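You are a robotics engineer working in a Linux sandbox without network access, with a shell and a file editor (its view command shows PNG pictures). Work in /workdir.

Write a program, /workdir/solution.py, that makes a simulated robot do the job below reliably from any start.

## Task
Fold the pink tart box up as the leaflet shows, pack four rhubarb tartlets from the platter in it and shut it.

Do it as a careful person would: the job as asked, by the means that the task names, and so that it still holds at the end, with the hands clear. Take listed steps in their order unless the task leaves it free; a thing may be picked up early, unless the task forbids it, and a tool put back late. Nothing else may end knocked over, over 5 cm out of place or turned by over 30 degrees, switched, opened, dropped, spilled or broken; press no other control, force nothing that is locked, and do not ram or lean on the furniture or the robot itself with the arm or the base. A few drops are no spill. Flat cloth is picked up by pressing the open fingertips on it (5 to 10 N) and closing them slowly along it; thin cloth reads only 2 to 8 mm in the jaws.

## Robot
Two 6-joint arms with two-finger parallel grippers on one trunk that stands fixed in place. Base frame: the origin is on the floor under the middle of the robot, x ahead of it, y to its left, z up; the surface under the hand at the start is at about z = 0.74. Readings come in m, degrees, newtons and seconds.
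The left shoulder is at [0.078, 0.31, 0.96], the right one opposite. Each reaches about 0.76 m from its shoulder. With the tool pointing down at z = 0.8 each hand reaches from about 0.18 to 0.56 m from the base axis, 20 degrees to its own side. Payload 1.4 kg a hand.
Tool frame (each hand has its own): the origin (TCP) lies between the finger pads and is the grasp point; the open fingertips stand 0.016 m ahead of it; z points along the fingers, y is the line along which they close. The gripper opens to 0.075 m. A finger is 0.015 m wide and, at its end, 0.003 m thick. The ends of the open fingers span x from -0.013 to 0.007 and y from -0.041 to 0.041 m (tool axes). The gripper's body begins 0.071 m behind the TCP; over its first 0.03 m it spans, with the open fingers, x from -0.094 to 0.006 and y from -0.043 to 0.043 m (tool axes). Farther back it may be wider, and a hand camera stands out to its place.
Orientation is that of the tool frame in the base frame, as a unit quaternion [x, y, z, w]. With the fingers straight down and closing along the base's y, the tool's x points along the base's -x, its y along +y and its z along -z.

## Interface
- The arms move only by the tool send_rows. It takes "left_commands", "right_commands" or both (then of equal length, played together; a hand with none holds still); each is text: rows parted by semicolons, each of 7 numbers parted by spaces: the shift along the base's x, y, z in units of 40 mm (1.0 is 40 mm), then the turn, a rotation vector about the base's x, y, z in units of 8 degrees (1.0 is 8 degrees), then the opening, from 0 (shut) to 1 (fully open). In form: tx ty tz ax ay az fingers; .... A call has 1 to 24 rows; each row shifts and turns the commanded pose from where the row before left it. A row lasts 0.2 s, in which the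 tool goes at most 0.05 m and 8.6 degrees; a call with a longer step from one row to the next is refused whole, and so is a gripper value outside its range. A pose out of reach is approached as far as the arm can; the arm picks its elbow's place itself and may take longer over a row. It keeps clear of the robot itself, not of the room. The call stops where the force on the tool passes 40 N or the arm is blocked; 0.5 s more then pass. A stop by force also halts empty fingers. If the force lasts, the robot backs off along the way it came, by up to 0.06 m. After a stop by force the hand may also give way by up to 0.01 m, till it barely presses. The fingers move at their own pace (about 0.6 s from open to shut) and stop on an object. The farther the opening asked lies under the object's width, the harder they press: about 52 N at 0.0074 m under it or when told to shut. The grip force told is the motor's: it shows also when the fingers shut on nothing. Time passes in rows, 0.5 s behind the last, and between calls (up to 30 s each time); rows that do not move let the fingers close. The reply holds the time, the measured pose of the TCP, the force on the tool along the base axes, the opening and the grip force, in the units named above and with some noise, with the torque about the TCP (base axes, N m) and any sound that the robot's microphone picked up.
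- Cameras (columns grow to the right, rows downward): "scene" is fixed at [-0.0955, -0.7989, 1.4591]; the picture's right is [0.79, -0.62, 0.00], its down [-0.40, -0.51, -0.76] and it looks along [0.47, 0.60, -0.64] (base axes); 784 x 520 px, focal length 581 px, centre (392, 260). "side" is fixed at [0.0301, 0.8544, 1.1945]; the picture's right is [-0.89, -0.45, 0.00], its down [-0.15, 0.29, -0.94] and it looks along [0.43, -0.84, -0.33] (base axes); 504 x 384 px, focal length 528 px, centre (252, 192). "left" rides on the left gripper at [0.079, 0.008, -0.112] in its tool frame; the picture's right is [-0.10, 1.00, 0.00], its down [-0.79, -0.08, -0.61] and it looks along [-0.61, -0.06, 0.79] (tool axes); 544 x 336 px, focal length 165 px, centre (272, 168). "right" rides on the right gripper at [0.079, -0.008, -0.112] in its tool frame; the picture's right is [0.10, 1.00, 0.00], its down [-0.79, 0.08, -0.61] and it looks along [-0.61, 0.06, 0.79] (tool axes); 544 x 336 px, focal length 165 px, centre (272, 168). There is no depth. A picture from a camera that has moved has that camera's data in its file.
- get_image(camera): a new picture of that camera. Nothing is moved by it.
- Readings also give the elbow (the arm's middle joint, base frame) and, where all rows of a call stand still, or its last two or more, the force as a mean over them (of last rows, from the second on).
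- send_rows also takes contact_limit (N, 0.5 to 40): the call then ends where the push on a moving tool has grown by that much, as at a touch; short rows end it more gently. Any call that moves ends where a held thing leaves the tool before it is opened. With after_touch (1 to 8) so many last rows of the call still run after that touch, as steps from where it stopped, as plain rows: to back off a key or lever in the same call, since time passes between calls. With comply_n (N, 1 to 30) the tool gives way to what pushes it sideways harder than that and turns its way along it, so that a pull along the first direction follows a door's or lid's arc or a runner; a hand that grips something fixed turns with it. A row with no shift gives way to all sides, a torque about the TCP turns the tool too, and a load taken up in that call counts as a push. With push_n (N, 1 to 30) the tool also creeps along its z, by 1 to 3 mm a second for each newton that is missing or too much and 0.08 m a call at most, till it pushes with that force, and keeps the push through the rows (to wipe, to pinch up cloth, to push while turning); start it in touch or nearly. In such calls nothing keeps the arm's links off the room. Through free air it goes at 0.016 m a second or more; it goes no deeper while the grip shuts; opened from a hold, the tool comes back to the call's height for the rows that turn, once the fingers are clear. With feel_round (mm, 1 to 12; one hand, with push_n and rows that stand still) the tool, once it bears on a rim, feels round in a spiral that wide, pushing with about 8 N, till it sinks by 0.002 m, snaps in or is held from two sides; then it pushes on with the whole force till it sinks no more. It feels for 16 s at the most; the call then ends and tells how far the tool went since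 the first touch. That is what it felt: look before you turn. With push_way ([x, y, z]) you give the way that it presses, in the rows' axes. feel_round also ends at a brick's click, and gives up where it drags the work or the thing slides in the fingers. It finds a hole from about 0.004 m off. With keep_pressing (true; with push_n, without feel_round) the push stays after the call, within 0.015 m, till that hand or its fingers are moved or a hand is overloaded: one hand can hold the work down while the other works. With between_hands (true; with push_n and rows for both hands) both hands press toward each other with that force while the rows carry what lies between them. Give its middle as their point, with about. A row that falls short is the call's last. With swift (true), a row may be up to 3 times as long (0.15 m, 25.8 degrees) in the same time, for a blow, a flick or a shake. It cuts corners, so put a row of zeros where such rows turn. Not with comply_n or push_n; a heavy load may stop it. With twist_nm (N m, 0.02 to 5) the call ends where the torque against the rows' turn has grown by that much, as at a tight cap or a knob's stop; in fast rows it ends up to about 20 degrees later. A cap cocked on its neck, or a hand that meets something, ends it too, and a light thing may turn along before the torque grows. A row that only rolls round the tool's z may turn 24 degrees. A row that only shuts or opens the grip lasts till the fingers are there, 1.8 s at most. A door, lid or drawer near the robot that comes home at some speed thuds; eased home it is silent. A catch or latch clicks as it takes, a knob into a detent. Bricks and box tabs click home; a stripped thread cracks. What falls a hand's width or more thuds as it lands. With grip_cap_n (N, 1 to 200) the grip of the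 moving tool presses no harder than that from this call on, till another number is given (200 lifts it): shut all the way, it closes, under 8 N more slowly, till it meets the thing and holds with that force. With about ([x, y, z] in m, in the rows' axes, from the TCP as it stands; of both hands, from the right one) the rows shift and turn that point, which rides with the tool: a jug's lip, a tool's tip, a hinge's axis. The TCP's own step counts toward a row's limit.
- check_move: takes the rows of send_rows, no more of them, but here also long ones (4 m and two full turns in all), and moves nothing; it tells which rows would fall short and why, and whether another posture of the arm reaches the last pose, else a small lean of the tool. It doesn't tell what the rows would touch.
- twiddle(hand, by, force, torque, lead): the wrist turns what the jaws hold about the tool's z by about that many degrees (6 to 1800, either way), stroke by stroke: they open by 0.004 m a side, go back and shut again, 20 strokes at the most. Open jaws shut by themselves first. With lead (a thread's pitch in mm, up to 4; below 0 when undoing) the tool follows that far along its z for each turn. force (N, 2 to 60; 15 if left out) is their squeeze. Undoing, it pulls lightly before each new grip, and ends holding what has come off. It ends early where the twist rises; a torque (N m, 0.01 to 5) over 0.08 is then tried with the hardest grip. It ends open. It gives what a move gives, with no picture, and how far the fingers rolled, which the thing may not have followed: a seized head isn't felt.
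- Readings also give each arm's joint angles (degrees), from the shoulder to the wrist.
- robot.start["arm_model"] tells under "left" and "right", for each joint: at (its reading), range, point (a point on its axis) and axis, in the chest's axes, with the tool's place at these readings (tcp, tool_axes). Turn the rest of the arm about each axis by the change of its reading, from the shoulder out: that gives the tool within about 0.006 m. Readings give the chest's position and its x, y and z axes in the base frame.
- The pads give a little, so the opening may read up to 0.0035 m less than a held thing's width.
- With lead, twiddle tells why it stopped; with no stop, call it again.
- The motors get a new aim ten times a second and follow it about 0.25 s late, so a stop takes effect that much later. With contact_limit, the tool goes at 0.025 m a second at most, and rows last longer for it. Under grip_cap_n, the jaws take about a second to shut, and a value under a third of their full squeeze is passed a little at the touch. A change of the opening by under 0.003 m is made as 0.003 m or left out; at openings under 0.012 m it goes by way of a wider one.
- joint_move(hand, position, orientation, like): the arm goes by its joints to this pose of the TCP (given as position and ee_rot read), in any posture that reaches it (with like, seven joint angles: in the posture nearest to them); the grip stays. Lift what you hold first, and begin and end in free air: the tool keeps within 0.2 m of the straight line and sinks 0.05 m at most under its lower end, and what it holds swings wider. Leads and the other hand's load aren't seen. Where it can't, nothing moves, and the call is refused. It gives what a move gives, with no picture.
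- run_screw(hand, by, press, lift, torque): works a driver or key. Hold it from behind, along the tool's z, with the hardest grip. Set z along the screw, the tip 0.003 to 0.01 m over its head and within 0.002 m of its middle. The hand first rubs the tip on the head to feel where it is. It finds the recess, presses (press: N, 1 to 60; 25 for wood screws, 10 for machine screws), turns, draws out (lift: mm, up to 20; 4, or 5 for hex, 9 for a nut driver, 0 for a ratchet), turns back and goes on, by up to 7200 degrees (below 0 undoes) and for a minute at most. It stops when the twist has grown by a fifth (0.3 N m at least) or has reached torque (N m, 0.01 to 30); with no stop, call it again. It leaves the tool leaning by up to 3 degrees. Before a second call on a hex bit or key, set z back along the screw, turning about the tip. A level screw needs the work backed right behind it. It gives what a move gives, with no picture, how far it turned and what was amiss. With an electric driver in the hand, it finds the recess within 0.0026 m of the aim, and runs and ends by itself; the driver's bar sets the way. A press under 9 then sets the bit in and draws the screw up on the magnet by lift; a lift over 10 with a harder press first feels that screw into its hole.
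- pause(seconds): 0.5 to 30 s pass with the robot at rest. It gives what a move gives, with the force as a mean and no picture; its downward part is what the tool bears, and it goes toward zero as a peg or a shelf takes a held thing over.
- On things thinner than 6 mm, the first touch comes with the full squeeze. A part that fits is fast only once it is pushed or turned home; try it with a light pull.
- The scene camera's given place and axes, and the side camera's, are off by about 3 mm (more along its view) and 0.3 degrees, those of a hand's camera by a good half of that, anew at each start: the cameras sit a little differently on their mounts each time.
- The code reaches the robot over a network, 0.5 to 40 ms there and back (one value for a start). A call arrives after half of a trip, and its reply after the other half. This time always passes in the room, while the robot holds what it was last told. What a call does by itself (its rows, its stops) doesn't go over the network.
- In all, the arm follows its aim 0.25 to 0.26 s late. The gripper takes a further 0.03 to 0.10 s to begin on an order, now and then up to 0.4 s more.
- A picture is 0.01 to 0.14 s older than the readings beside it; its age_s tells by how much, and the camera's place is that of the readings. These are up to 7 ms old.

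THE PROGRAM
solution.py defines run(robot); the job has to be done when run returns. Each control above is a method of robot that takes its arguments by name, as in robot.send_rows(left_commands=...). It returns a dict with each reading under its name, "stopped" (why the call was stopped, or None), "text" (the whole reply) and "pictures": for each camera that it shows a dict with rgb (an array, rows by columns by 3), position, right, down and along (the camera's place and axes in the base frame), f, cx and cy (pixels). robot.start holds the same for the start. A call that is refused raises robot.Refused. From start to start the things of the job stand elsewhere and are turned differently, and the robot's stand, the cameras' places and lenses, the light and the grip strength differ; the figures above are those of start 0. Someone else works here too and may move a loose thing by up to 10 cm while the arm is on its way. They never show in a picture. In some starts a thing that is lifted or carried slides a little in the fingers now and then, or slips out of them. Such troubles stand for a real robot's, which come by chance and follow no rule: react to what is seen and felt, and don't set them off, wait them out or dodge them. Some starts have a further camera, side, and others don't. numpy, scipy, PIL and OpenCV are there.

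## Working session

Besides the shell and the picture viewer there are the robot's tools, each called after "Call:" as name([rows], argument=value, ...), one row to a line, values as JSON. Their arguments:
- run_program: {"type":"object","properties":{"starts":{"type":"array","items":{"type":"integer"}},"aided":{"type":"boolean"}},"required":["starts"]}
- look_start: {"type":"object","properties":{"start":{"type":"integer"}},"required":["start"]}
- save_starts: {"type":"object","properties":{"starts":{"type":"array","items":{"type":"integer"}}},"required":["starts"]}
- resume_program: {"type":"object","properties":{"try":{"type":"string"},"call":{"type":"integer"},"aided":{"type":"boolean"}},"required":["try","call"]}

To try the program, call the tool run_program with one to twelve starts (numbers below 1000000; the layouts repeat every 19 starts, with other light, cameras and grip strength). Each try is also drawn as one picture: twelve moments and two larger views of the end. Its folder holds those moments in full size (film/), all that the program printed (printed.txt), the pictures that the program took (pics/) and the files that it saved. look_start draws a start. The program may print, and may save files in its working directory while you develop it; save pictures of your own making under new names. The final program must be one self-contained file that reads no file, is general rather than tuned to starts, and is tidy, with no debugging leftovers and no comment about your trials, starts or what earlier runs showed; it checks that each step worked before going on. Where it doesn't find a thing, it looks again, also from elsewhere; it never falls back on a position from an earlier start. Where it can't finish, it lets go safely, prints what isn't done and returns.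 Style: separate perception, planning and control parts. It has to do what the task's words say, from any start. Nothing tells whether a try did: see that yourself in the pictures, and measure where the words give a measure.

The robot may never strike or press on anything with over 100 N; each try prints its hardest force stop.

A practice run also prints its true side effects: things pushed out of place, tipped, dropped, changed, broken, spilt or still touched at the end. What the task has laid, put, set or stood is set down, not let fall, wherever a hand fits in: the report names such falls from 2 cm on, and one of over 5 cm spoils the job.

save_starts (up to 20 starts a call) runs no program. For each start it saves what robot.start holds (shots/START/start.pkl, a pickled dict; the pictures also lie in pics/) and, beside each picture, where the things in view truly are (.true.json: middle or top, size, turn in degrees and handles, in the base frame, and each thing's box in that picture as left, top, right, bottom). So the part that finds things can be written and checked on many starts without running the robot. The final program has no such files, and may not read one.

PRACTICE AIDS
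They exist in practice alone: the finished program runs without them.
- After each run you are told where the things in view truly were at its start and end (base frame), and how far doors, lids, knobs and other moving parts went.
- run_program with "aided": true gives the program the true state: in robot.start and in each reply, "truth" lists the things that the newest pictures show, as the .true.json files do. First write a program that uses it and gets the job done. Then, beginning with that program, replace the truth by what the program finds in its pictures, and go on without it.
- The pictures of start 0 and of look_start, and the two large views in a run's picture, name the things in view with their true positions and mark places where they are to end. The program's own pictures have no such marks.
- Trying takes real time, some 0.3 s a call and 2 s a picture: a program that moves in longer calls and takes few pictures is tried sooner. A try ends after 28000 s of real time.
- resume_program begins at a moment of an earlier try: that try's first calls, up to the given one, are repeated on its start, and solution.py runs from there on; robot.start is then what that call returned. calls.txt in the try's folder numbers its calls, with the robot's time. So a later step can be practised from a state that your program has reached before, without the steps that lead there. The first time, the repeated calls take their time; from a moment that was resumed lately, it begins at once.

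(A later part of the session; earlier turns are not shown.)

```bash
cd /workdir && wc -l src/*.py exp/dev.py && cat src/e_plan.py src/e_plan2.py
```

```text
    89 src/a_geometry.py
   133 src/b_arm.py
   101 src/c_box.py
    74 src/d_vision.py
   112 src/d_vision2.py
   184 src/d_vision3.py
    70 src/d_vision4.py
    65 src/d_vision5.py
   111 src/d_vision6.py
   281 src/e_plan.py
   340 src/e_plan2.py
   238 src/f_control.py
   234 src/g_moves.py
   207 src/h_folds.py
   256 src/i_job.py
   135 exp/dev.py
  2630 total
# =====================================================================================
# Planning
# =====================================================================================

DOWN = np.diag([-1.0, 1.0, -1.0])
FINGER_BALLS = np.count_nonzero(FINGER_SIDE)


def joint_path(arm, start, end, speed=1.0):
    """A smooth line in joint space, one posture a row."""
    frames = arm.forward(np.linspace(start, end, 6))
    steps = np.array([difference(a, b) for a, b in zip(frames, frames[1:])])
    rows = 5 * max(length(steps[:, :3]).max() / 0.04, length(steps[:, 3:]).max() / 0.13) / speed
    pace = np.cumsum([0.5] + [1.0] * int(rows) + [0.5, 0.2])
    return [start + (end - start) * t for t in pace / pace[-1]]


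def line(start, end, step=0.01, degrees=6.0):
    """Tool poses on a straight line, without the first."""
    change = difference(start, end)
    count = 1 + int(max(length(change[:3]) / step, np.degrees(length(change[3:])) / degrees))
    return [moved(start, change * (i + 1) / count) for i in range(count)]


def tool_at(rotation, point, on_tool=(-0.0035, 0, TIP)):
    """The tool pose that puts a point of the tool on a point in space."""
    return pose(rotation, np.asarray(point) - rotation @ np.asarray(on_tool, float))


def backed(tool, distance):
    return shifted(tool, -distance * tool[:3, 2])


def upright_tool(closing):
    """Rotation of a tool that points down and closes along a level direction."""
    return np.array([np.cross(closing, -Z), closing, -Z]).T


def leaning(yaw, lean):
    """Rotation of a tool that points `lean` degrees off straight down, toward a heading."""
    return turn_deg(Z, yaw) @ DOWN @ turn_deg(Y, -lean)


def fingertip(rotation, width=0.0, toward=Z):
    """In the tool frame, the lower corner of the end of the finger on one side."""
    return np.array([-0.0035 - 0.0055 * np.clip(10 * rotation[2, 0], -1, 1),
                     np.sign(rotation[:, 1] @ toward) * width / 2, TIP])


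class Stroke:
    """One way to do a step: the poses (box frame) that a hand has to reach."""
    kind, steadied = "grip", None

    def __init__(self, side, cost=0.0, touches=(), **details):
        self.side, self.cost, self.touches = side, cost, list(touches)
        self.__dict__.update(details)

    def through(self, tools, width=FULL_OPEN, push=0.0):
        """Set the poses, with the opening and the downward push at each."""
        self.tools = np.array(tools)
        self.width, self.push = (np.broadcast_to(value, len(self.tools)) for value in (width, push))
        return self

    def is_like(self, other):
        return self.side == other.side and np.allclose(self.tools[-1], other.tools[-1], atol=0.1)


class Step:
    """The strokes that can do a step, and those with which the other hand can steady the box."""

    def __init__(self, angles, strokes, holders=None):
        self.strokes = clear_of_card(strokes, angles)
        self.holders = holders and clear_of_card(holders, angles)


def clear_of_card(strokes, angles):
    """The strokes in which the gripper meets no standing panel but those it is meant to."""
    frames = panel_frames(angles)
    standing = [n for n in NAMES if apply(frames[n], PANELS[n].outline)[:, 2].max() > 0.01]

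    def clear(stroke):
        names = [n for n in standing if n not in stroke.touches]
        centres = gripper_centres(stroke.tools, stroke.width)
        return np.min(box_distance(centres, frames, names) - GRIPPER[:, 3]) > 0

    return [stroke for stroke in strokes if clear(stroke)]


def gap(balls, others):
    """Least distance between two sets of balls; the first may be a stack of sets."""
    (centres, radii), (other_centres, other_radii) = balls, others
    squares = ((centres ** 2).sum(-1)[..., None] + (other_centres ** 2).sum(-1)
               - 2 * centres @ other_centres.T)
    return (np.sqrt(np.abs(squares)) - radii[:, None] - other_radii).min((-1, -2))


def merged(centres, radii):
    return centres.reshape(-1, 3), np.resize(radii, centres.size // 3)


class Planner:
    """Chooses strokes, places for the box and free paths. Room below 0 is too little."""
    PLACES = np.array(list(itertools.product(
        np.arange(0.28, 0.47, 0.02), np.arange(-0.36, -0.03, 0.02), np.radians(np.arange(-42, 31, 6)))))
    BORNE = np.array([(x, y, 0) for x in (-0.06, 0.06) for y in (0.08, -0.2)])
    SPARE = 0.35

    def __init__(self, tracker, table):
        self.tracker, self.table = tracker, table
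        self.random = np.random.default_rng(0)
        self.failed = []

    def bodies(self, side, q, width):
        """An arm as balls: where it truly is, and where the robot's own keep-out takes it to be."""
        tracker = self.tracker
        return (tracker.arm(side).balls(q, width),
                tracker.arms[side].balls(q - tracker[side, "zero"], width))

    def room(self, side, q, width, beside=None, aim=False, picking=False):
        """Spare distance of an arm from the robot, the table and what stands on it."""
        true, read = self.bodies(side, q, width)
        centres, radii = read[0][..., 3:, :], read[1][3:]
        plate = length(np.maximum(np.abs(centres - PLATE_CENTRE) - PLATE_HALF, 0)) - 0.02
        rooms = [(np.minimum(plate, length(centres[..., :2]) - 0.06) - radii).min(-1)]
        gripper, foot = centres[..., -len(GRIPPER):, :], self.tracker.arms[side].points[0]
        for part in (foot, *np.moveaxis(read[0][..., :3, None, :], -3, 0)):
            rooms.append((length(gripper - part) - GRIPPER[:, 3]).min(-1) - 0.055)
        if beside is not None:
            rooms.append(gap(read, beside[1]) - 0.008)
        if not aim:
            centres, radii = true
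            rooms.append((self.table.distance(centres) - 0.01 - radii)[..., :-FINGER_BALLS if picking else None].min(-1))
            rooms.append((centres[..., 2] - radii)[..., :-FINGER_BALLS].min(-1) - TABLE - CARD)
            if beside is not None:
                rooms.append(gap(true, beside[0]) - 0.004)
        return np.min(rooms, 0)

    def aims(self, stroke, q):
        """The aims that give a stroke's push in its postures."""
        return q + self.tracker.arm(stroke.side).strain(q, -np.outer(stroke.push, Z))

    def rate(self, stroke, boxes, beside=None):
        """How comfortable (up to 1) a stroke is with the box at each of some poses."""
        q, margin = self.tracker.arm(stroke.side).solve(boxes[:, None] @ stroke.tools)
        score = np.minimum((margin.min(1) - 2) / 8, 1)
        score[np.abs(np.diff(q, axis=1)).max((1, 2), initial=0) > 2] = -9
        fit = score > 0
        if fit.any():
            q = q[fit]
            room = self.room(stroke.side, q, stroke.width, beside, picking=stroke.kind == "pick")
            if stroke.push.any():
                room = np.minimum(
                    room, self.room(stroke.side, self.aims(stroke, q), stroke.width, beside, True))
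            score[fit] = np.minimum(score[fit], room.min(1) / 0.015)
        return score

    def obstacle(self, side, q, aims, width):
        """An arm in some postures as one obstacle for the other."""
        return (merged(*self.bodies(side, q, width)[0]),
                merged(*self.bodies(side, np.array([q, aims]), width)[1]))

    def standing(self, hand):
        return self.obstacle(hand.side, hand.q, hand.q + hand.aim - hand.motors, hand.width)

    def sweep(self, stroke, box):
        q = self.tracker.arm(stroke.side).solve(box @ stroke.tools)[0]
        part = slice(stroke.steadied)
        return self.obstacle(stroke.side, q[part], self.aims(stroke, q)[part], stroke.width[part])

    def ranked(self, strokes, box, beside=None, spare=0.0):
        """The possible strokes, best first; those that have failed count as worse."""
        rates = {stroke: self.rate(stroke, box[None], beside)[0] for stroke in strokes}
        return sorted((stroke for stroke in strokes if rates[stroke] > spare),
                      key=lambda s: s.cost - rates[s] + 0.3 * sum(map(s.is_like, self.failed)))

    def choose(self, step, box, spare=0.0):
        """The best stroke of a step and its holder, or None."""
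        strokes = self.ranked(step.strokes, box, spare=spare)
        if step.holders is None:
            return (strokes[0], None) if strokes else None
        holders = self.ranked(step.holders, box, spare=spare)
        for stroke in strokes[:10]:
            others = [holder for holder in holders if holder.side != stroke.side]
            for holder in self.ranked(others, box, self.sweep(stroke, box), spare):
                return stroke, holder
        return None

    def free_places(self):
        """The places (x, y, yaw) to which the box can slide, and what is bad about each."""
        now, frames = self.tracker["place"], panel_frames(self.tracker.angles)
        rim = np.vstack([apply(frames[name], RIMS[name][0][::6]) for name in NAMES])
        places = np.vstack([now, self.PLACES])
        ways = np.array([[placed(*p) for p in np.linspace(now, place, 6)] for place in places])
        clear = self.table.distance(apply(ways, rim)).min(-1)
        borne = self.table.support(apply(ways[:, -1], self.BORNE)).min(-1)
        free = (clear.min(1) >= min(clear[0, 0], 0.015) - 0.003) & (clear[:, -1] > 0.015) & (borne > -0.04)
        free[0] = True
        cost = length((places - now) * (1, 1, 0.2)) - 25 * np.minimum(borne, 0)
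        cost[1:] += 0.3
        return places[free], cost[free]

    def best_place(self, steps):
        """A pose of the box that suits the first step and, if it can, those that follow."""
        places, cost = self.free_places()
        boxes = np.array([placed(*place) for place in places])
        gains, parts = [], []
        for k, step in enumerate(steps):
            groups = [step.strokes, step.holders or []]
            rates = [np.reshape([self.rate(s, boxes) for s in group], (-1, len(boxes))) for group in groups]
            gain = np.zeros(len(boxes))
            for stroke, rate in zip(step.strokes, rates[0]):
                others = [holder.side != stroke.side for holder in groups[1]]
                if step.holders is not None:
                    rate = np.minimum(rate, rates[1][others].max(0, initial=0))
                gain = np.maximum(gain, (rate > self.SPARE) * (2 + rate - stroke.cost))
            gains.append((gain + 20 * (gain > 0) * (k == 0)) * 0.8 ** k)
            parts.append([list(zip(group, rate)) for group, rate in zip(groups, rates)])
        gains, checked = np.array(gains), set()
        while True:
            score = (gains * np.cumprod(gains > 0, 0)).sum(0) - cost
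            best = score.argmax()
            if gains[0, best] == 0:
                raise Stuck("there is no place on the table where the hands can do it")
            if best in checked:
                return boxes[best]
            checked.add(best)
            for k, step in enumerate(steps):
                if step.holders is not None and gains[:k + 1, best].all():
                    part = copy.copy(step)
                    part.strokes, part.holders = (
                        [s for s, rate in group if rate[best] > self.SPARE] for group in parts[k])
                    if not self.choose(part, boxes[best], self.SPARE):
                        gains[k] *= np.minimum(1, 0.9 + 2 * length((places - places[best]) * (1, 0.5, 0.15)))
                        gains[k, best] = 0

    def transfer(self, picks, step):
        """The best pair of strokes that takes a tartlet up and sets it down in the box, or None."""
        box = self.tracker.box
        for place in self.ranked(step.strokes, box, spare=0.1):
            same = [pick for pick in picks if (pick.side, pick.lean) == (place.side, place.lean)]
            for pick in sorted(same, key=lambda pick: abs(pick.yaw - place.yaw))[:6]:
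                way = Stroke(pick.side, kind="pick").through(line(pick.tools[0], place.tools[0], 0.05, 15))
                if self.rate(way, box[None])[0] > 0:
                    return pick, place
        return None

    def route(self, side, start, end, width, beside):
        """Postures to go by, on a way that keeps clear of everything."""
        arm, to_box, frames = self.tracker.arm(side), inverse(self.tracker.box), panel_frames(self.tracker.angles)

        def room(q):
            centres, radii = arm.balls(q, width)
            card = (box_distance(apply(to_box, centres), frames) - radii).min(-1)
            low = (centres[..., 2] - radii).min(-1) - TABLE
            return np.min([self.room(side, q, width, beside) + 0.015, card, low], 0)

        def lack(q):
            """The most by which a path is short of its due room, which grows away from both ends."""
            tips, rooms = apply(arm.forward(q), TIPS), room(q)
            due = np.minimum(*(rooms[k] - 0.003 + 0.2 * length(tips - tips[k]) for k in (0, -1)))
            return (np.minimum(due, 0.025) - rooms).max(0), rooms

        least, best = lack(np.linspace(start, end, 40))[0], [end]
        for spread in (0.15, 0.3, 0.5, 0.8):
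            if least <= 0:
                break
            offsets = spread * (self.random.normal(size=(60, 1, 6)) * 0.6 + (0, -0.6, -0.3, 0.5, 0, 0))
            offsets = offsets + 0.25 * spread * self.random.normal(size=(60, 2, 6))
            vias = np.clip(np.linspace(start, end, 7)[[1, 5]] + offsets, arm.low + 0.1, arm.high - 0.1)
            legs = [(start, vias[:, 0]), (vias[:, 0], vias[:, 1]), (vias[:, 1], end)]
            q = np.concatenate([np.linspace(a, b, n) for (a, b), n in zip(legs, (10, 20, 10))])
            lacks, rooms = lack(q)
            lacks = np.maximum(lacks, 0) + (np.abs(arm.solve(arm.forward(q))[0] - q).max((0, 2)) > 0.05)
            k = (20 * np.minimum(rooms, 0.04).mean(0) - 0.3 * length(offsets[:, 0]) - 1000 * lacks).argmax()
            if lacks[k] < least:
                least, best = lacks[k], [*vias[k], end]
        if least > 0.015:
            raise Stuck("there is no free way for the arm")
        return best


BITE, GAPE = 0.024, 0.032
RAISED = 15  # degrees from which a finger gets under a panel
PINCH_PUSH, PIN_PUSH, FLATTEN_PUSH = 26, 24, 15


def hinge_grips(name, leans=(12, 24), places=(0, 0.025, -0.025)):
    """Tool rotations and hinge points from which a panel with a level hinge is worked."""
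    panel = ROLL if name == "inner" else PANELS[name]
    return [Stroke(side, 0.3 * (lean / leans[-1]) ** 2 + 2 * abs(along),
                   [n for n in NAMES if name in lineage(n)] + lineage(name), name=name, panel=panel,
                   rotation=turn_deg(panel.outward, lean) @ upright_tool(flip * panel.outward),
< truncated lines 311-357 >
...lat between them."""
    return clasp_pose(stroke, degrees, BITE, degrees - 90)[0]


def pinch_step(angles, name):
    """Pinch a flat panel up and clasp it. Less tilt has to do while no wall stands to slide the box by."""
    strokes, fixed = [], max(angles["near"], angles["far"]) < RAISED
    for less in (0, 7, 13) if fixed else (0,):
        for stroke in hinge_grips(name):
            stroke.tilt, stroke.cost = (48 if name == "inner" else 36) - less, stroke.cost + less / 10
            down = outer_pose(stroke, -4, FULL_OPEN, stroke.panel.depth + 0.009)
            strokes.append(stroke.through(
                [shifted(down, 0.07 * Z), down, outer_pose(stroke, 0, 0.04, stroke.panel.depth),
                 pinch_pose(stroke, stroke.tilt, 0.05, 0), face_pose(stroke, 90)],
                [FULL_OPEN, FULL_OPEN, 0.04, 0.06, 0.03], [0, PINCH_PUSH, PINCH_PUSH, PINCH_PUSH, 0]))
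    return Step(angles, strokes)


def crease_step(angles, name, degrees):
    """Clasp a raised panel and bend it past upright."""
    strokes = hinge_grips(name)
    for stroke in strokes:
        stroke.degrees, stroke.back = degrees, max(82, rest_angle(degrees) + 4)
        down, back = clasp_pose(stroke, 35)[0], face_pose(stroke, stroke.back)
        stroke.through([shifted(down, 0.07 * Z), down, face_pose(stroke, degrees), back, backed(back, 0.06)],
                       [FULL_OPEN, FULL_OPEN, 0, 0.03, 0.03])
    return Step(angles, strokes)


def flatten_step(angles, name, degrees):
    """One fingertip holds the card down while the other lays a standing panel over on it."""
    strokes = hinge_grips(name)
    depth = PANELS[name].depth
    inner = np.array([-depth - 0.004, CARD / 2])
    outers = [inner + FULL_OPEN * heading(tilt)[:2] for tilt in (4, 12)]
    outers += [on_face(*point) for point in np.linspace((90, 0.55 * depth), (degrees, 0.7 * depth), 8)]
    for stroke in strokes:
        stroke.degrees = degrees
        stroke.way, stroke.widths = span_poses(stroke, [(inner, outer) for outer in outers])
        stroke.through([shifted(stroke.way[0], 0.07 * Z), *stroke.way[[0, 5, -1]]],
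                       stroke.widths[[0, 0, 5, -1]], [0] + [FLATTEN_PUSH] * 3)
    return Step(angles, strokes)


def hold_strokes(name, degrees, places=(0, 0.05, -0.05)):
    """Take a standing panel by its faces."""
    strokes = hinge_grips(name, (20, 40), places)
    for stroke in strokes:
        grip = face_pose(stroke, degrees)
        stroke.through([backed(grip, 0.06), grip], [GAPE, 0.01])
    return strokes


def pin_strokes(spots):
    """The shut fingertips hold card down on the table."""
    strokes = []
    for side, spot, yaw, lean in itertools.product(SIDES, spots, range(-90, 91, 30), (0, 25, 50)):
        rotation = leaning(yaw, lean)
        down = tool_at(rotation, (*spot, CARD / 2), fingertip(rotation))
        strokes.append(Stroke(side, 0.004 * lean, kind="pin").through(
            [shifted(down, 0.075 * Z), down], 0, [0, PIN_PUSH]))
    return strokes


def ear_seat(wall, degrees, angles):
    """The spot on a back ear's upper edge on which a fingertip holds its side wall."""
    ear = f"{wall} back ear"
    return apply(panel_frames({wall: degrees, ear: angles[ear]})[ear], 0.13 * PANELS[wall].outward - 0.135 * Y)


def straddle_strokes(angles):
    """The open fingertips stand on both back ears, which keeps both side walls upright."""
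    near, far = (ear_seat(wall, 92, angles) for wall in ("near", "far"))
    strokes = []
    for side, flip, lean in itertools.product(SIDES, (1, -1), (8, 16, 24)):
        rotation = turn_deg(X, lean) @ upright_tool(flip * unit((far - near) * (1, 1, 0)))
        down = tool_at(rotation, (near + far) / 2)
        strokes.append(Stroke(side, lean / 60, ["near back ear", "far back ear"], kind="straddle").through(
            [shifted(down, 0.06 * Z), down], FULL_OPEN, [0, 18]))
    return strokes


def ear_pose(stroke, degrees):
    return panel_frames({stroke.wall: stroke.upright, stroke.name: degrees})[stroke.name] @ stroke.grip


def ear_step(angles, name):
    """Take an ear from above by its faces and twist it in."""
    ear, strokes = PANELS[name], []
    wall = PANELS[ear.parent]
    spot = wall.pivot + 0.03 * wall.outward + (EAR_Y + 0.04) * ear.outward
    locked = angles["front"] > 80
    for side, flip, upright, lean, degrees in itertools.product(
            SIDES, (1, -1), (89,) if locked else (86, 80), (0, 12, -12), (159,) if locked else (159, 146, 130)):
        rotation = np.array([np.cross(flip * Z, -wall.outward), flip * Z, -wall.outward]).T
        stroke = Stroke(side, abs(lean) / 60 + (159 - degrees) / 40, lineage(name), name=name,
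                        wall=ear.parent, upright=upright, degrees=degrees,
                        grip=tool_at(turn_deg(Z, lean) @ rotation, spot, (-0.008, 0, TIP)))
        tools = [ear_pose(stroke, a) for a in np.linspace(max(angles[name], -12), degrees, 5)]
        strokes.append(stroke.through([backed(tools[0], 0.05), *tools, backed(tools[2], 0.06)], 0.03))
    other = "far" if ear.parent == "near" else "near"
    places = [0.055] + [0.12] * bool(angles[f"{other} front ear"] < 8)
    return Step(angles, strokes, tray_holds(angles) if locked else hold_strokes(other, angles[other] + 3, places)
                + hold_strokes("inner", slope_of("inner", angles) + 3, (0, 0.06, -0.06)))


# Angles of the front wall and of the roll on it while the hand that holds the roll lifts both.
FRONT_LIFT = [(0, 68), (14, 70), (28, 64), (40, 54), (20, 60)]
# Ways of the outer fingertip (tilt, distance out from the hinge, height): from under the
# front wall till that stands, and from behind the half-raised wall till that stands.
FRONT_SHOVE = [(-45, 0.085, 0.08), (-45, 0.07, 0.003), (-45, 0.039, 0.005), (-45, 0.034, 0.02),
               (-45, 0.0, 0.04), (-45, 0.04, 0.04), (-45, 0.085, 0.08)]
FRONT_PUSH = [(-52, 0.09, 0.07), (-52, 0.038, 0.02), (-52, 0.002, 0.036)]
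# The inner fingertip strokes the inner wall in and down, which draws the top strip over:
# its distance out from the hinge, its height, and the height of the outer fingertip.
FRONT_ROLL = [(-0.023, 0.072, 0.037), (-0.025, 0.06, 0.036), (-0.027, 0.049, 0.034),
              (-0.029, 0.033, 0.027), (-0.022, 0.015, 0.015), (-0.011, 0.009, 0.009)]


def lift_step(angles):
    """Lift the front wall by the inner wall and push it upright from below."""
    strokes, front = hinge_grips("inner", (15, 30), (0,)), PANELS["front"]
    for stroke in strokes:
        lift = [about(front.pivot, front.axis, wall) @ face_pose(stroke, roll) for wall, roll in FRONT_LIFT]
        stroke.lift = np.array([backed(lift[0], 0.05), *lift, backed(lift[-1], 0.05)])
        stroke.panel, stroke.hinge = front, front.pivot
        stroke.shove = np.array([outer_pose(stroke, tilt, FULL_OPEN, *at) for tilt, *at in FRONT_SHOVE])
        stroke.through([*stroke.lift, *stroke.shove], 0.05)
    return Step(angles, strokes, pin_strokes([(0, -0.03)]))


def roll_step(angles):
    """Push the front wall upright, roll the inner wall in and press it home with the palm."""
    strokes = []
    for stroke in hinge_grips("front", (12, 20), (0.045, -0.045, 0.03, -0.03)):
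        if stroke.rotation[0, 0] * stroke.hinge[0] < 0:
            continue
        stroke.shove = np.array([outer_pose(stroke, tilt, FULL_OPEN, *at) for tilt, *at in FRONT_PUSH])
        stroke.roll, stroke.widths = span_poses(stroke, [((out, up), on_face(90, height)) for out, up, height in FRONT_ROLL])
        upright = upright_tool(stroke.rotation[:, 1])
        stroke.seat = np.array([
            tool_at(upright @ turn_deg(Y, lean), stroke.hinge - 0.0035 * Y + height * Z, (-0.011, 0, TIP))
            for lean, height in ((10, 0.012), (18, 0.012), (25, 0.012))])
        stroke.away = np.array([stroke.seat[1], backed(stroke.seat[0], 0.06)])
        stroke.touches += ["near front ear", "far front ear", "near", "far"]
        strokes.append(stroke.through([*stroke.shove, *stroke.roll, *stroke.seat, *stroke.away], 0.05))
    return Step(angles, strokes, straddle_strokes(angles))


# Degrees of the lid's way: at the first the back wall stands, at the second the hands change over.
LID_UP, LID_HANDED = 104, 150


def lid_angles(degrees):
    """The back wall rises first, then the lid goes over; 180 degrees is shut."""
    back = np.interp(degrees, (0, 25, LID_UP), (0, 25, 90))
    return {"back": back, "lid": degrees - back}


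def lid_frame(degrees):
    return panel_frames(lid_angles(degrees))["lid"]


def tray_holds(angles):
    """Grips on the locked walls that leave the lid room to go past upright."""
    sides = [stroke for wall in ("near", "far") for stroke in hold_strokes(wall, 88, (0.05, 0.072))]
    fronts = hold_strokes("front", 90)
    for stroke in fronts:
        stroke.through([shifted(tool, -0.0035 * Y) for tool in stroke.tools], stroke.width).cost += 0.6
    return clear_of_card(sides + fronts, {**angles, **lid_angles(LID_UP + 10)})


# Angles of the back wall and the lid while the hand on the flap lifts both.
BACK_LIFT = [(0, 0), (8, 8), (20, 12), (36, 12), (52, 12), (66, 12), (46, 6), (26, 0)]


def back_step(angles):
    """Lift the lid by its flap, which bends the back wall up."""
    strokes = hinge_grips("flap", (15, 30, 45), (0, -0.04))
    for stroke in strokes:
        grip = face_pose(stroke, angles["flap"] + 5)
        tools = [panel_frames({"back": back, "lid": lid})["lid"] @ grip for back, lid in BACK_LIFT]
        stroke.through([backed(tools[0], 0.06), *tools, backed(tools[-1], 0.06)], 0.04)
    return Step(angles, strokes, tray_holds(angles))


def lid_pose(stroke, degrees):
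    """The shut fingers touch the outside of the lid, and slide toward its hinge as it goes down."""
    lid, over = lid_frame(degrees), np.interp(degrees, (LID_UP, LID_HANDED), (0, 1))
    lean = np.interp(degrees, (70, LID_HANDED), (stroke.lean, 35))
    rotation = leaning(stroke.yaw + 35 * over, lean) @ turn_deg(Z, stroke.roll)
    tool = tool_at(rotation, apply(lid, (0.03 * over - 0.056, 0.07 * over + 0.03 - FLAP_Y, -CARD / 2)))
    centres, radii = gripper_centres(inverse(lid) @ tool, 0.0), GRIPPER[:, 3]
    beside = np.maximum(PANELS["lid"].outside_by(centres), 0)
    above = beside < radii
    depth = (centres[above, 2] + np.sqrt(radii[above] ** 2 - beside[above] ** 2)).max() + CARD / 2
    return shifted(tool, -depth * lid[:3, 2])


def lid_step(angles, degrees=LID_HANDED):
    """Push the back wall upright and the lid on over the box."""
    strokes, start = [], slope_of("lid", angles) - 3
    for yaw, lean, roll in itertools.product((-20, 0, 20, 40), (50, 60, 70), (70, 90)):
        stroke = Stroke("right", abs(yaw - 10) / 100 + abs(lean - 60) / 100, NAMES, yaw=yaw, lean=lean, roll=roll)
        tools = [lid_pose(stroke, a) for a in np.linspace(start, degrees, 8)]
        strokes.append(stroke.through([backed(tools[0], 0.06), *tools], 0.0))
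    if degrees <= LID_UP:
        return Step(angles, strokes, tray_holds(angles))
    return Step(angles, strokes, clear_of_card(stop_strokes("left", -0.045, 1), {**angles, **lid_angles(degrees + 5)}))


def stop_strokes(side, x, end):
    """The shut fingertips stand against the front wall (end 1) or the back wall (end -1)."""
    strokes = []
    for yaw, lean, roll in itertools.product((45, 65, 90), (25, 40, 55), (0, 30, 60, 90)):
        tool = tool_at(leaning(-end * yaw, lean) @ turn_deg(Z, -end * roll), (x, end * END_Y, 0.033))
        centres = gripper_centres(tool, 0.0)
        beyond = END_Y + CARD / 2 - (end * centres[:, 1] - GRIPPER[:, 3])[centres[:, 2] < WALL].min()
        tool = shifted(tool, end * beyond * Y)
        strokes.append(Stroke(side, abs(lean - 45) / 100, ["front", "back"], kind="stop").through(
            [shifted(tool, (0, end * 0.065, 0.04)), shifted(tool, end * 0.012 * Y), tool], 0.0))
    return strokes


# One fingertip keeps the lid down while the other folds the flap in behind the front wall:
# degrees of the lid's way and of the flap, and how far from its hinge the flap is touched.
TUCK = [(160, 52, 0.033), (160, 72, 0.032), (160, 90, 0.031), (161, 107, 0.03),
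        (166, 107, 0.028), (171, 105, 0.023)]


def tuck_step(angles):
    """Tuck the flap in and press the lid shut."""
    def point(degrees, flap=0, beyond=-0.028):
        frame = panel_frames({**lid_angles(degrees), "flap": flap})["flap"]
        return apply(frame, (0, -FLAP_Y - beyond, -CARD / 2))[1:] - (END_Y, 0)

    def spanning(degrees, tilt, width):
        return point(degrees), point(degrees) + width * heading(tilt)[:2]

    tips = [spanning(LID_HANDED, -20, FULL_OPEN), spanning(160, -20, FULL_OPEN), spanning(160, -6, FULL_OPEN),
            *[(point(at[0]), point(*at)) for at in TUCK],
            spanning(173, -20, 0.04), spanning(175, -11, 0.055), spanning(180, -11, 0.06)]
    strokes = [stroke for stroke in hinge_grips("front", (15, 30), (0, -0.025)) if stroke.side == "left"]
    for stroke in strokes:
        stroke.way, stroke.widths = span_poses(stroke, tips)
        stroke.touches = NAMES
        stroke.through([backed(stroke.way[0], 0.04), *stroke.way], [FULL_OPEN, *stroke.widths])
    return Step({**angles, **lid_angles(160)}, strokes, stop_strokes("right", 0, -1))


# Places of the tartlets on the floor of the box, the back row first.
SPOTS = np.array([(x, y - 0.002, CARD / 2) for y in (-0.035, 0.035) for x in (0.035, -0.035)])
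ON_SPOT = 0.015
GRASPS = list(itertools.product(SIDES, (0, 12, 24, 34, 44)))
TART_OPENING, CARRY_HEIGHT = 0.065, 0.068


def tart_step(angles, spot, others, opening, grasps=GRASPS):
    """Bring the pads to the rim of a tartlet on a spot (box frame), with some hands and leans."""
    strokes, frames = [], panel_frames(angles)
    for (side, lean), yaw in itertools.product(grasps, range(-180, 180, 15)):
        down = tool_at(leaning(yaw, lean), spot + 0.021 * Z, (-0.003, 0, 0.005))
        centres = gripper_centres(down, opening)
        room = np.minimum(box_distance(centres, frames, NAMES[1:]), tart_distance(centres, others))
        room = (room - GRIPPER[:, 3]).min()
        if room > 0.002:
            stroke = Stroke(side, lean / 100 - 60 * min(room, 0.008), kind="pick", yaw=yaw, lean=lean)
            strokes.append(stroke.through([shifted(down, (CARRY_HEIGHT - spot[2]) * Z), down], opening))
    return Step(angles, strokes)


def lookout_step(angles, spot, sides=SIDES):
    """Hold a hand's camera so that it sees a spot (box frame) past the fingers."""
    strokes = []
    for side, yaw, lean, distance in itertools.product(sides, range(-180, 180, 20), (0, 20, 40), (0.3, 0.4)):
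        rotation = leaning(yaw, lean)
        tool = tool_at(rotation, spot - distance * leaning(yaw, lean + 15)[:, 2], camera_mount(side)[:3, 3])
        room = (box_distance(gripper_centres(tool, FULL_OPEN), panel_frames(angles)) - GRIPPER[:, 3]).min()
        if room > 0.05:
            strokes.append(Stroke(side, lean / 100 + 3 * distance).through([tool]))
    return Step(angles, strokes)
```

```bash
cd /workdir && cat src/i_job.py
```

```text
class Packing(Moves):
    """The motions that bring a tartlet into the box."""

    def pack(self, tartlet, spot, pick, place):
        """Take a tartlet (base frame) to a spot in the box. Returns where it then stands in the box."""
        rig, tracker, self.stroke = self.rig, self.tracker, place
        self.park(rig.other(rig.hands[pick.side]))
        hand = self.reach(pick)
        seen = self.eyes.tartlets_near(hand.side, tartlet)
        if len(seen) == 0 or length(seen[0] - tartlet) > 0.02:
            raise Stuck("the tartlet is not where it was")
        above, down = (shifted(tool, seen[0] - tartlet) for tool in tracker.box @ pick.tools)
        rig.glide(hand, [shifted(down, 0.025 * Z), down], step=0.012)
        rig.settle(hand, down, 0.003, 2)
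        rig.grip(hand, 0.0, grip_cap_n=4)
        for tool, step in ((above, 0.015), (tracker.box @ place.tools[0], 0.03)):
            rig.glide(hand, tool, step=step)
            if hand.width < 0.015:
                raise Stuck("the tartlet is not in the jaws")
        with contextlib.suppress(Stuck):
            self.eyes.look(hand.side)
            above, down = tracker.box @ place.tools
        rig.glide(hand, [above, shifted(down, -0.002 * Z)], step=0.01, rest=1)
        rig.glide(hand, [hand.target] * 2 + [above], TART_OPENING, step=0.015)
        seen = apply(inverse(tracker.box), self.eyes.tartlets_near(hand.side, apply(tracker.box, spot)))
        if len(seen) == 0 or length(seen[0] - spot) > ON_SPOT:
            raise Stuck("the tartlet is not in its place")
        return seen[0]


class Unfinished(Exception):
    """A step has failed in all its tries."""


class Job:
    """The steps of the leaflet in their order, each repeated until its result is seen."""
    EARS = ["near back ear", "far back ear", "far front ear", "near front ear"]
    WINGS = ["near wing", "far wing"]

    def __init__(self, robot):
        self.rig = rig = Rig(robot)
        self.eyes, self.tracker, self.table = Eyes(rig), rig.tracker, Table()
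        self.planner = Planner(self.tracker, self.table)
        self.folds, self.packing = Folds(rig, self.eyes, self.planner), Packing(rig, self.eyes, self.planner)
        self.loose, self.packed = [], {}

    @property
    def angles(self):
        return self.tracker.angles

    def attempt(self, what, action):
        try:
            action()
            return True
        except (Stuck, self.rig.robot.Refused) as reason:
            print(f"{what}: {reason}")
            return False

    def achieve(self, what, done, action, tries=6):
        for _ in range(tries):
            if done():
                return
            self.folds.stroke = self.packing.stroke = None
            if not self.attempt(what, action):
                self.recover(what)
            if not done():
                self.planner.failed += filter(None, [self.folds.stroke, self.packing.stroke])
        if not done():
            raise Unfinished(what)

    def recover(self, what):
        """Back off and look at the whole box with all cameras, one hand's from above."""
        def look(choice):
            if choice is not None:
                self.folds.overlook(self.tracker["place"], choice)
            self.eyes.look(*SIDES, *self.eyes.fixed)

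        self.attempt("backing off", self.folds.withdraw)
        self.attempt("looking again", lambda: look(None))
        if not any(self.attempt("looking from above", lambda: look(choice)) for choice in range(4)):
            raise Unfinished(what)

    def survey(self):
        """Find the blank and what is round it, and learn from it how the arms truly stand."""
        rig, eyes, folds, tracker = self.rig, self.eyes, self.folds, self.tracker
        for hand in rig.hands.values():
            folds.park(hand)
        pictures = eyes.pictures([*SIDES, *eyes.fixed])
        eyes.find_blank(pictures)
        self.table.survey(eyes.views(pictures), tracker["place"])
        pictures = pictures[2:]
        for side in reversed(SIDES):
            strokes, seen = folds.lookouts(tracker["place"], [side])[:12], 0
            while strokes and seen < 2:
                hand = folds.reach(strokes.pop(0))
                picture = rig.picture(side)
                if tracker.update([picture]) > eyes.GOOD if seen else eyes.calibrate(picture):
                    pictures, seen = [*pictures, rig.masked(picture)], seen + 1
                strokes.sort(key=lambda s: -length(hand.arm.solve(tracker.box @ s.tools[0])[0] - hand.q))
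            if not seen:
                raise Stuck(f"the {side} camera does not show the blank")
            folds.park(rig.hands[side])
        pictures += eyes.pictures(SIDES)
        self.table.platter = self.find_loose(pictures, len(SPOTS))[:, :2]
        self.table.survey(eyes.views(pictures), tracker["place"])

    def find_loose(self, pictures, count):
        """The tartlets outside the box; more pictures are added while fewer than `count` are seen."""
        for attempt in range(5):
            found = self.eyes.tartlets(pictures)
            if len(found) >= count:
                break
            hints = np.vstack([found[:, :2], self.table.platter])
            spot = hints.mean(0) if len(hints) and attempt < 3 else self.tracker["place"] + (0.45 - 0.08 * attempt) * Y
            pictures += self.eyes.pictures([self.packing.overlook(spot, attempt)])
        return found[:count]

    def fold_panel(self, name, degrees):
        folds = self.folds

        def action():
            if slope_of(name, self.angles) < RAISED:
                folds.raise_panel(folds.prepare(pinch_step(self.angles, name)))
            if slope_of(name, self.angles) >= RAISED:
                folds.crease(folds.prepare(crease_step(self.angles, name, degrees)))

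        self.achieve(f"folding the {name} panel", lambda: slope_of(name, self.angles) > rest_angle(degrees) - 12, action)

    def fold_sides(self):
        def trouble(name):
            choice = self.planner.choose(pinch_step(self.angles, name), self.tracker.box, 0.1)
            return choice[0].cost if choice else np.inf

        for name in sorted(("near", "far"), key=trouble):
            self.fold_panel(name, 135)
        self.fold_panel("inner", 120)

    def fold_ears(self, names=EARS, least=70):
        for k, name in enumerate(names):
            def action():
                later = (ear_step(self.angles, other) for other in names[k + 1:])
                self.folds.fold_ear(self.folds.prepare(ear_step(self.angles, name), later))

            self.achieve(f"folding the {name}", lambda: self.angles[name] > least, action)

    def fold_front(self):
        folds = self.folds

        def action():
            if self.angles["front"] < 40:
                folds.lift_front(folds.prepare(lift_step(self.angles), [roll_step({**self.angles, "front": 50})]))
            folds.roll_in(folds.prepare(roll_step(self.angles)))

        self.achieve("locking the front wall", lambda: self.angles["front"] > 80, action)

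    def fold_lid(self):
        folds = self.folds
        self.fold_ears(self.EARS[:2], 87)
        for name in self.WINGS:
            self.fold_panel(name, 100)
        self.fold_panel("flap", 110)
        for name in self.WINGS:
            self.achieve(f"folding the {name}", lambda: self.angles[name] > 87,
                         lambda: folds.flatten(folds.prepare(flatten_step(self.angles, name, 161))))

    def fold_back(self):
        folds = self.folds

        def action():
            later = [lid_step({**self.angles, "back": 21, "lid": 0}), tuck_step(self.angles)]
            if slope_of("lid", self.angles) < 15:
                folds.lift_back(folds.prepare(back_step(self.angles), later))
            folds.raise_back(folds.prepare(lid_step(self.angles, LID_UP), later))
            folds.release()

        self.achieve("raising the back wall", lambda: self.angles["back"] > 31, action)

    def take_stock(self):
        """See which places in the box are taken, and where the other tartlets are."""
        eyes = self.eyes
        camera = self.packing.overlook(self.tracker["place"])
        eyes.look(camera)
        box, pictures = self.tracker.box, eyes.pictures([camera])
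        view, strays = eyes.views(pictures)[0], []
        self.packed = {index: spot for index, spot in enumerate(SPOTS) if is_taken(*view, apply(box, spot))}
        for tartlet in find_tartlets(*view, TABLE + CARD):
            spot = apply(inverse(box), tartlet)
            distances = length(SPOTS - spot)
            if distances.min() < ON_SPOT:
                self.packed[distances.argmin()] = spot
            elif in_box(box, tartlet):
                strays.append(tartlet)
                self.packed = {k: at for k, at in self.packed.items() if length(at - spot) > 0.045}
        missing = len(SPOTS) - len(self.packed) - len(strays)
        outside = self.find_loose(pictures + eyes.pictures(eyes.fixed), missing) if missing > 0 else []
        self.loose = strays + sorted(outside, key=lambda tartlet: -tartlet[0])
        if len(outside) == len(SPOTS):
            self.table.platter = outside[:, :2]

    def pack_one(self):
        planner, tracker = self.planner, self.tracker
        if not self.loose:
            self.take_stock()
        free = [index for index in range(len(SPOTS)) if index not in self.packed]
        if not free or not self.loose:
            return
        (tartlet, *rest), self.loose = self.loose, []
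        if in_box(tracker.box, tartlet):
            free.sort(key=lambda index: length(apply(tracker.box, SPOTS[index]) - tartlet))
        packed = np.reshape(list(self.packed.values()), (-1, 3))
        for _ in range(3):
            spot, *others = apply(inverse(tracker.box), [tartlet, *rest])
            picks = tart_step(self.angles, spot, np.vstack([packed, *others]), FULL_OPEN).strokes
            picks = planner.ranked(picks, tracker.box, spare=0.1)
            steps = [tart_step(self.angles, SPOTS[index], np.delete(SPOTS, index, 0), TART_OPENING,
                               sorted({(pick.side, pick.lean) for pick in picks})) for index in free]
            strokes = planner.transfer(picks, steps[0])
            if strokes:
                self.packed[free[0]] = self.packing.pack(tartlet, SPOTS[free[0]], *strokes)
                self.loose = rest
                if not rest:
                    self.take_stock()
                return
            self.packing.move_box(planner.best_place(steps))

    def pack(self):
        for count in range(1, len(SPOTS) + 1):
            self.achieve(f"packing tartlet {count}", lambda: len(self.packed) >= count, self.pack_one)

    def shut(self):
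        folds = self.folds
        self.achieve("shutting the lid", lambda: slope_of("lid", self.angles) > 172,
                     lambda: folds.shut_lid(folds.prepare(lid_step(self.angles), [tuck_step(self.angles)])))

    def leave(self):
        self.attempt("letting go", self.folds.withdraw)
        for hand in self.rig.hands.values():
            self.attempt("clearing the hands", lambda: self.folds.park(hand))

    def carry_out(self):
        if not any(self.attempt("finding the box", self.survey) for _ in range(3)):
            raise Unfinished("finding the box")
        for step in (self.fold_sides, self.fold_ears, self.fold_front, self.fold_lid, self.fold_back, self.pack, self.shut):
            step()


def run(robot):
    job = Job(robot)
    try:
        job.carry_out()
        print("The box is folded, packed and shut.")
    except Unfinished as step:
        print(f"Not done: {step}, and the steps after it.")
    job.leave()
```

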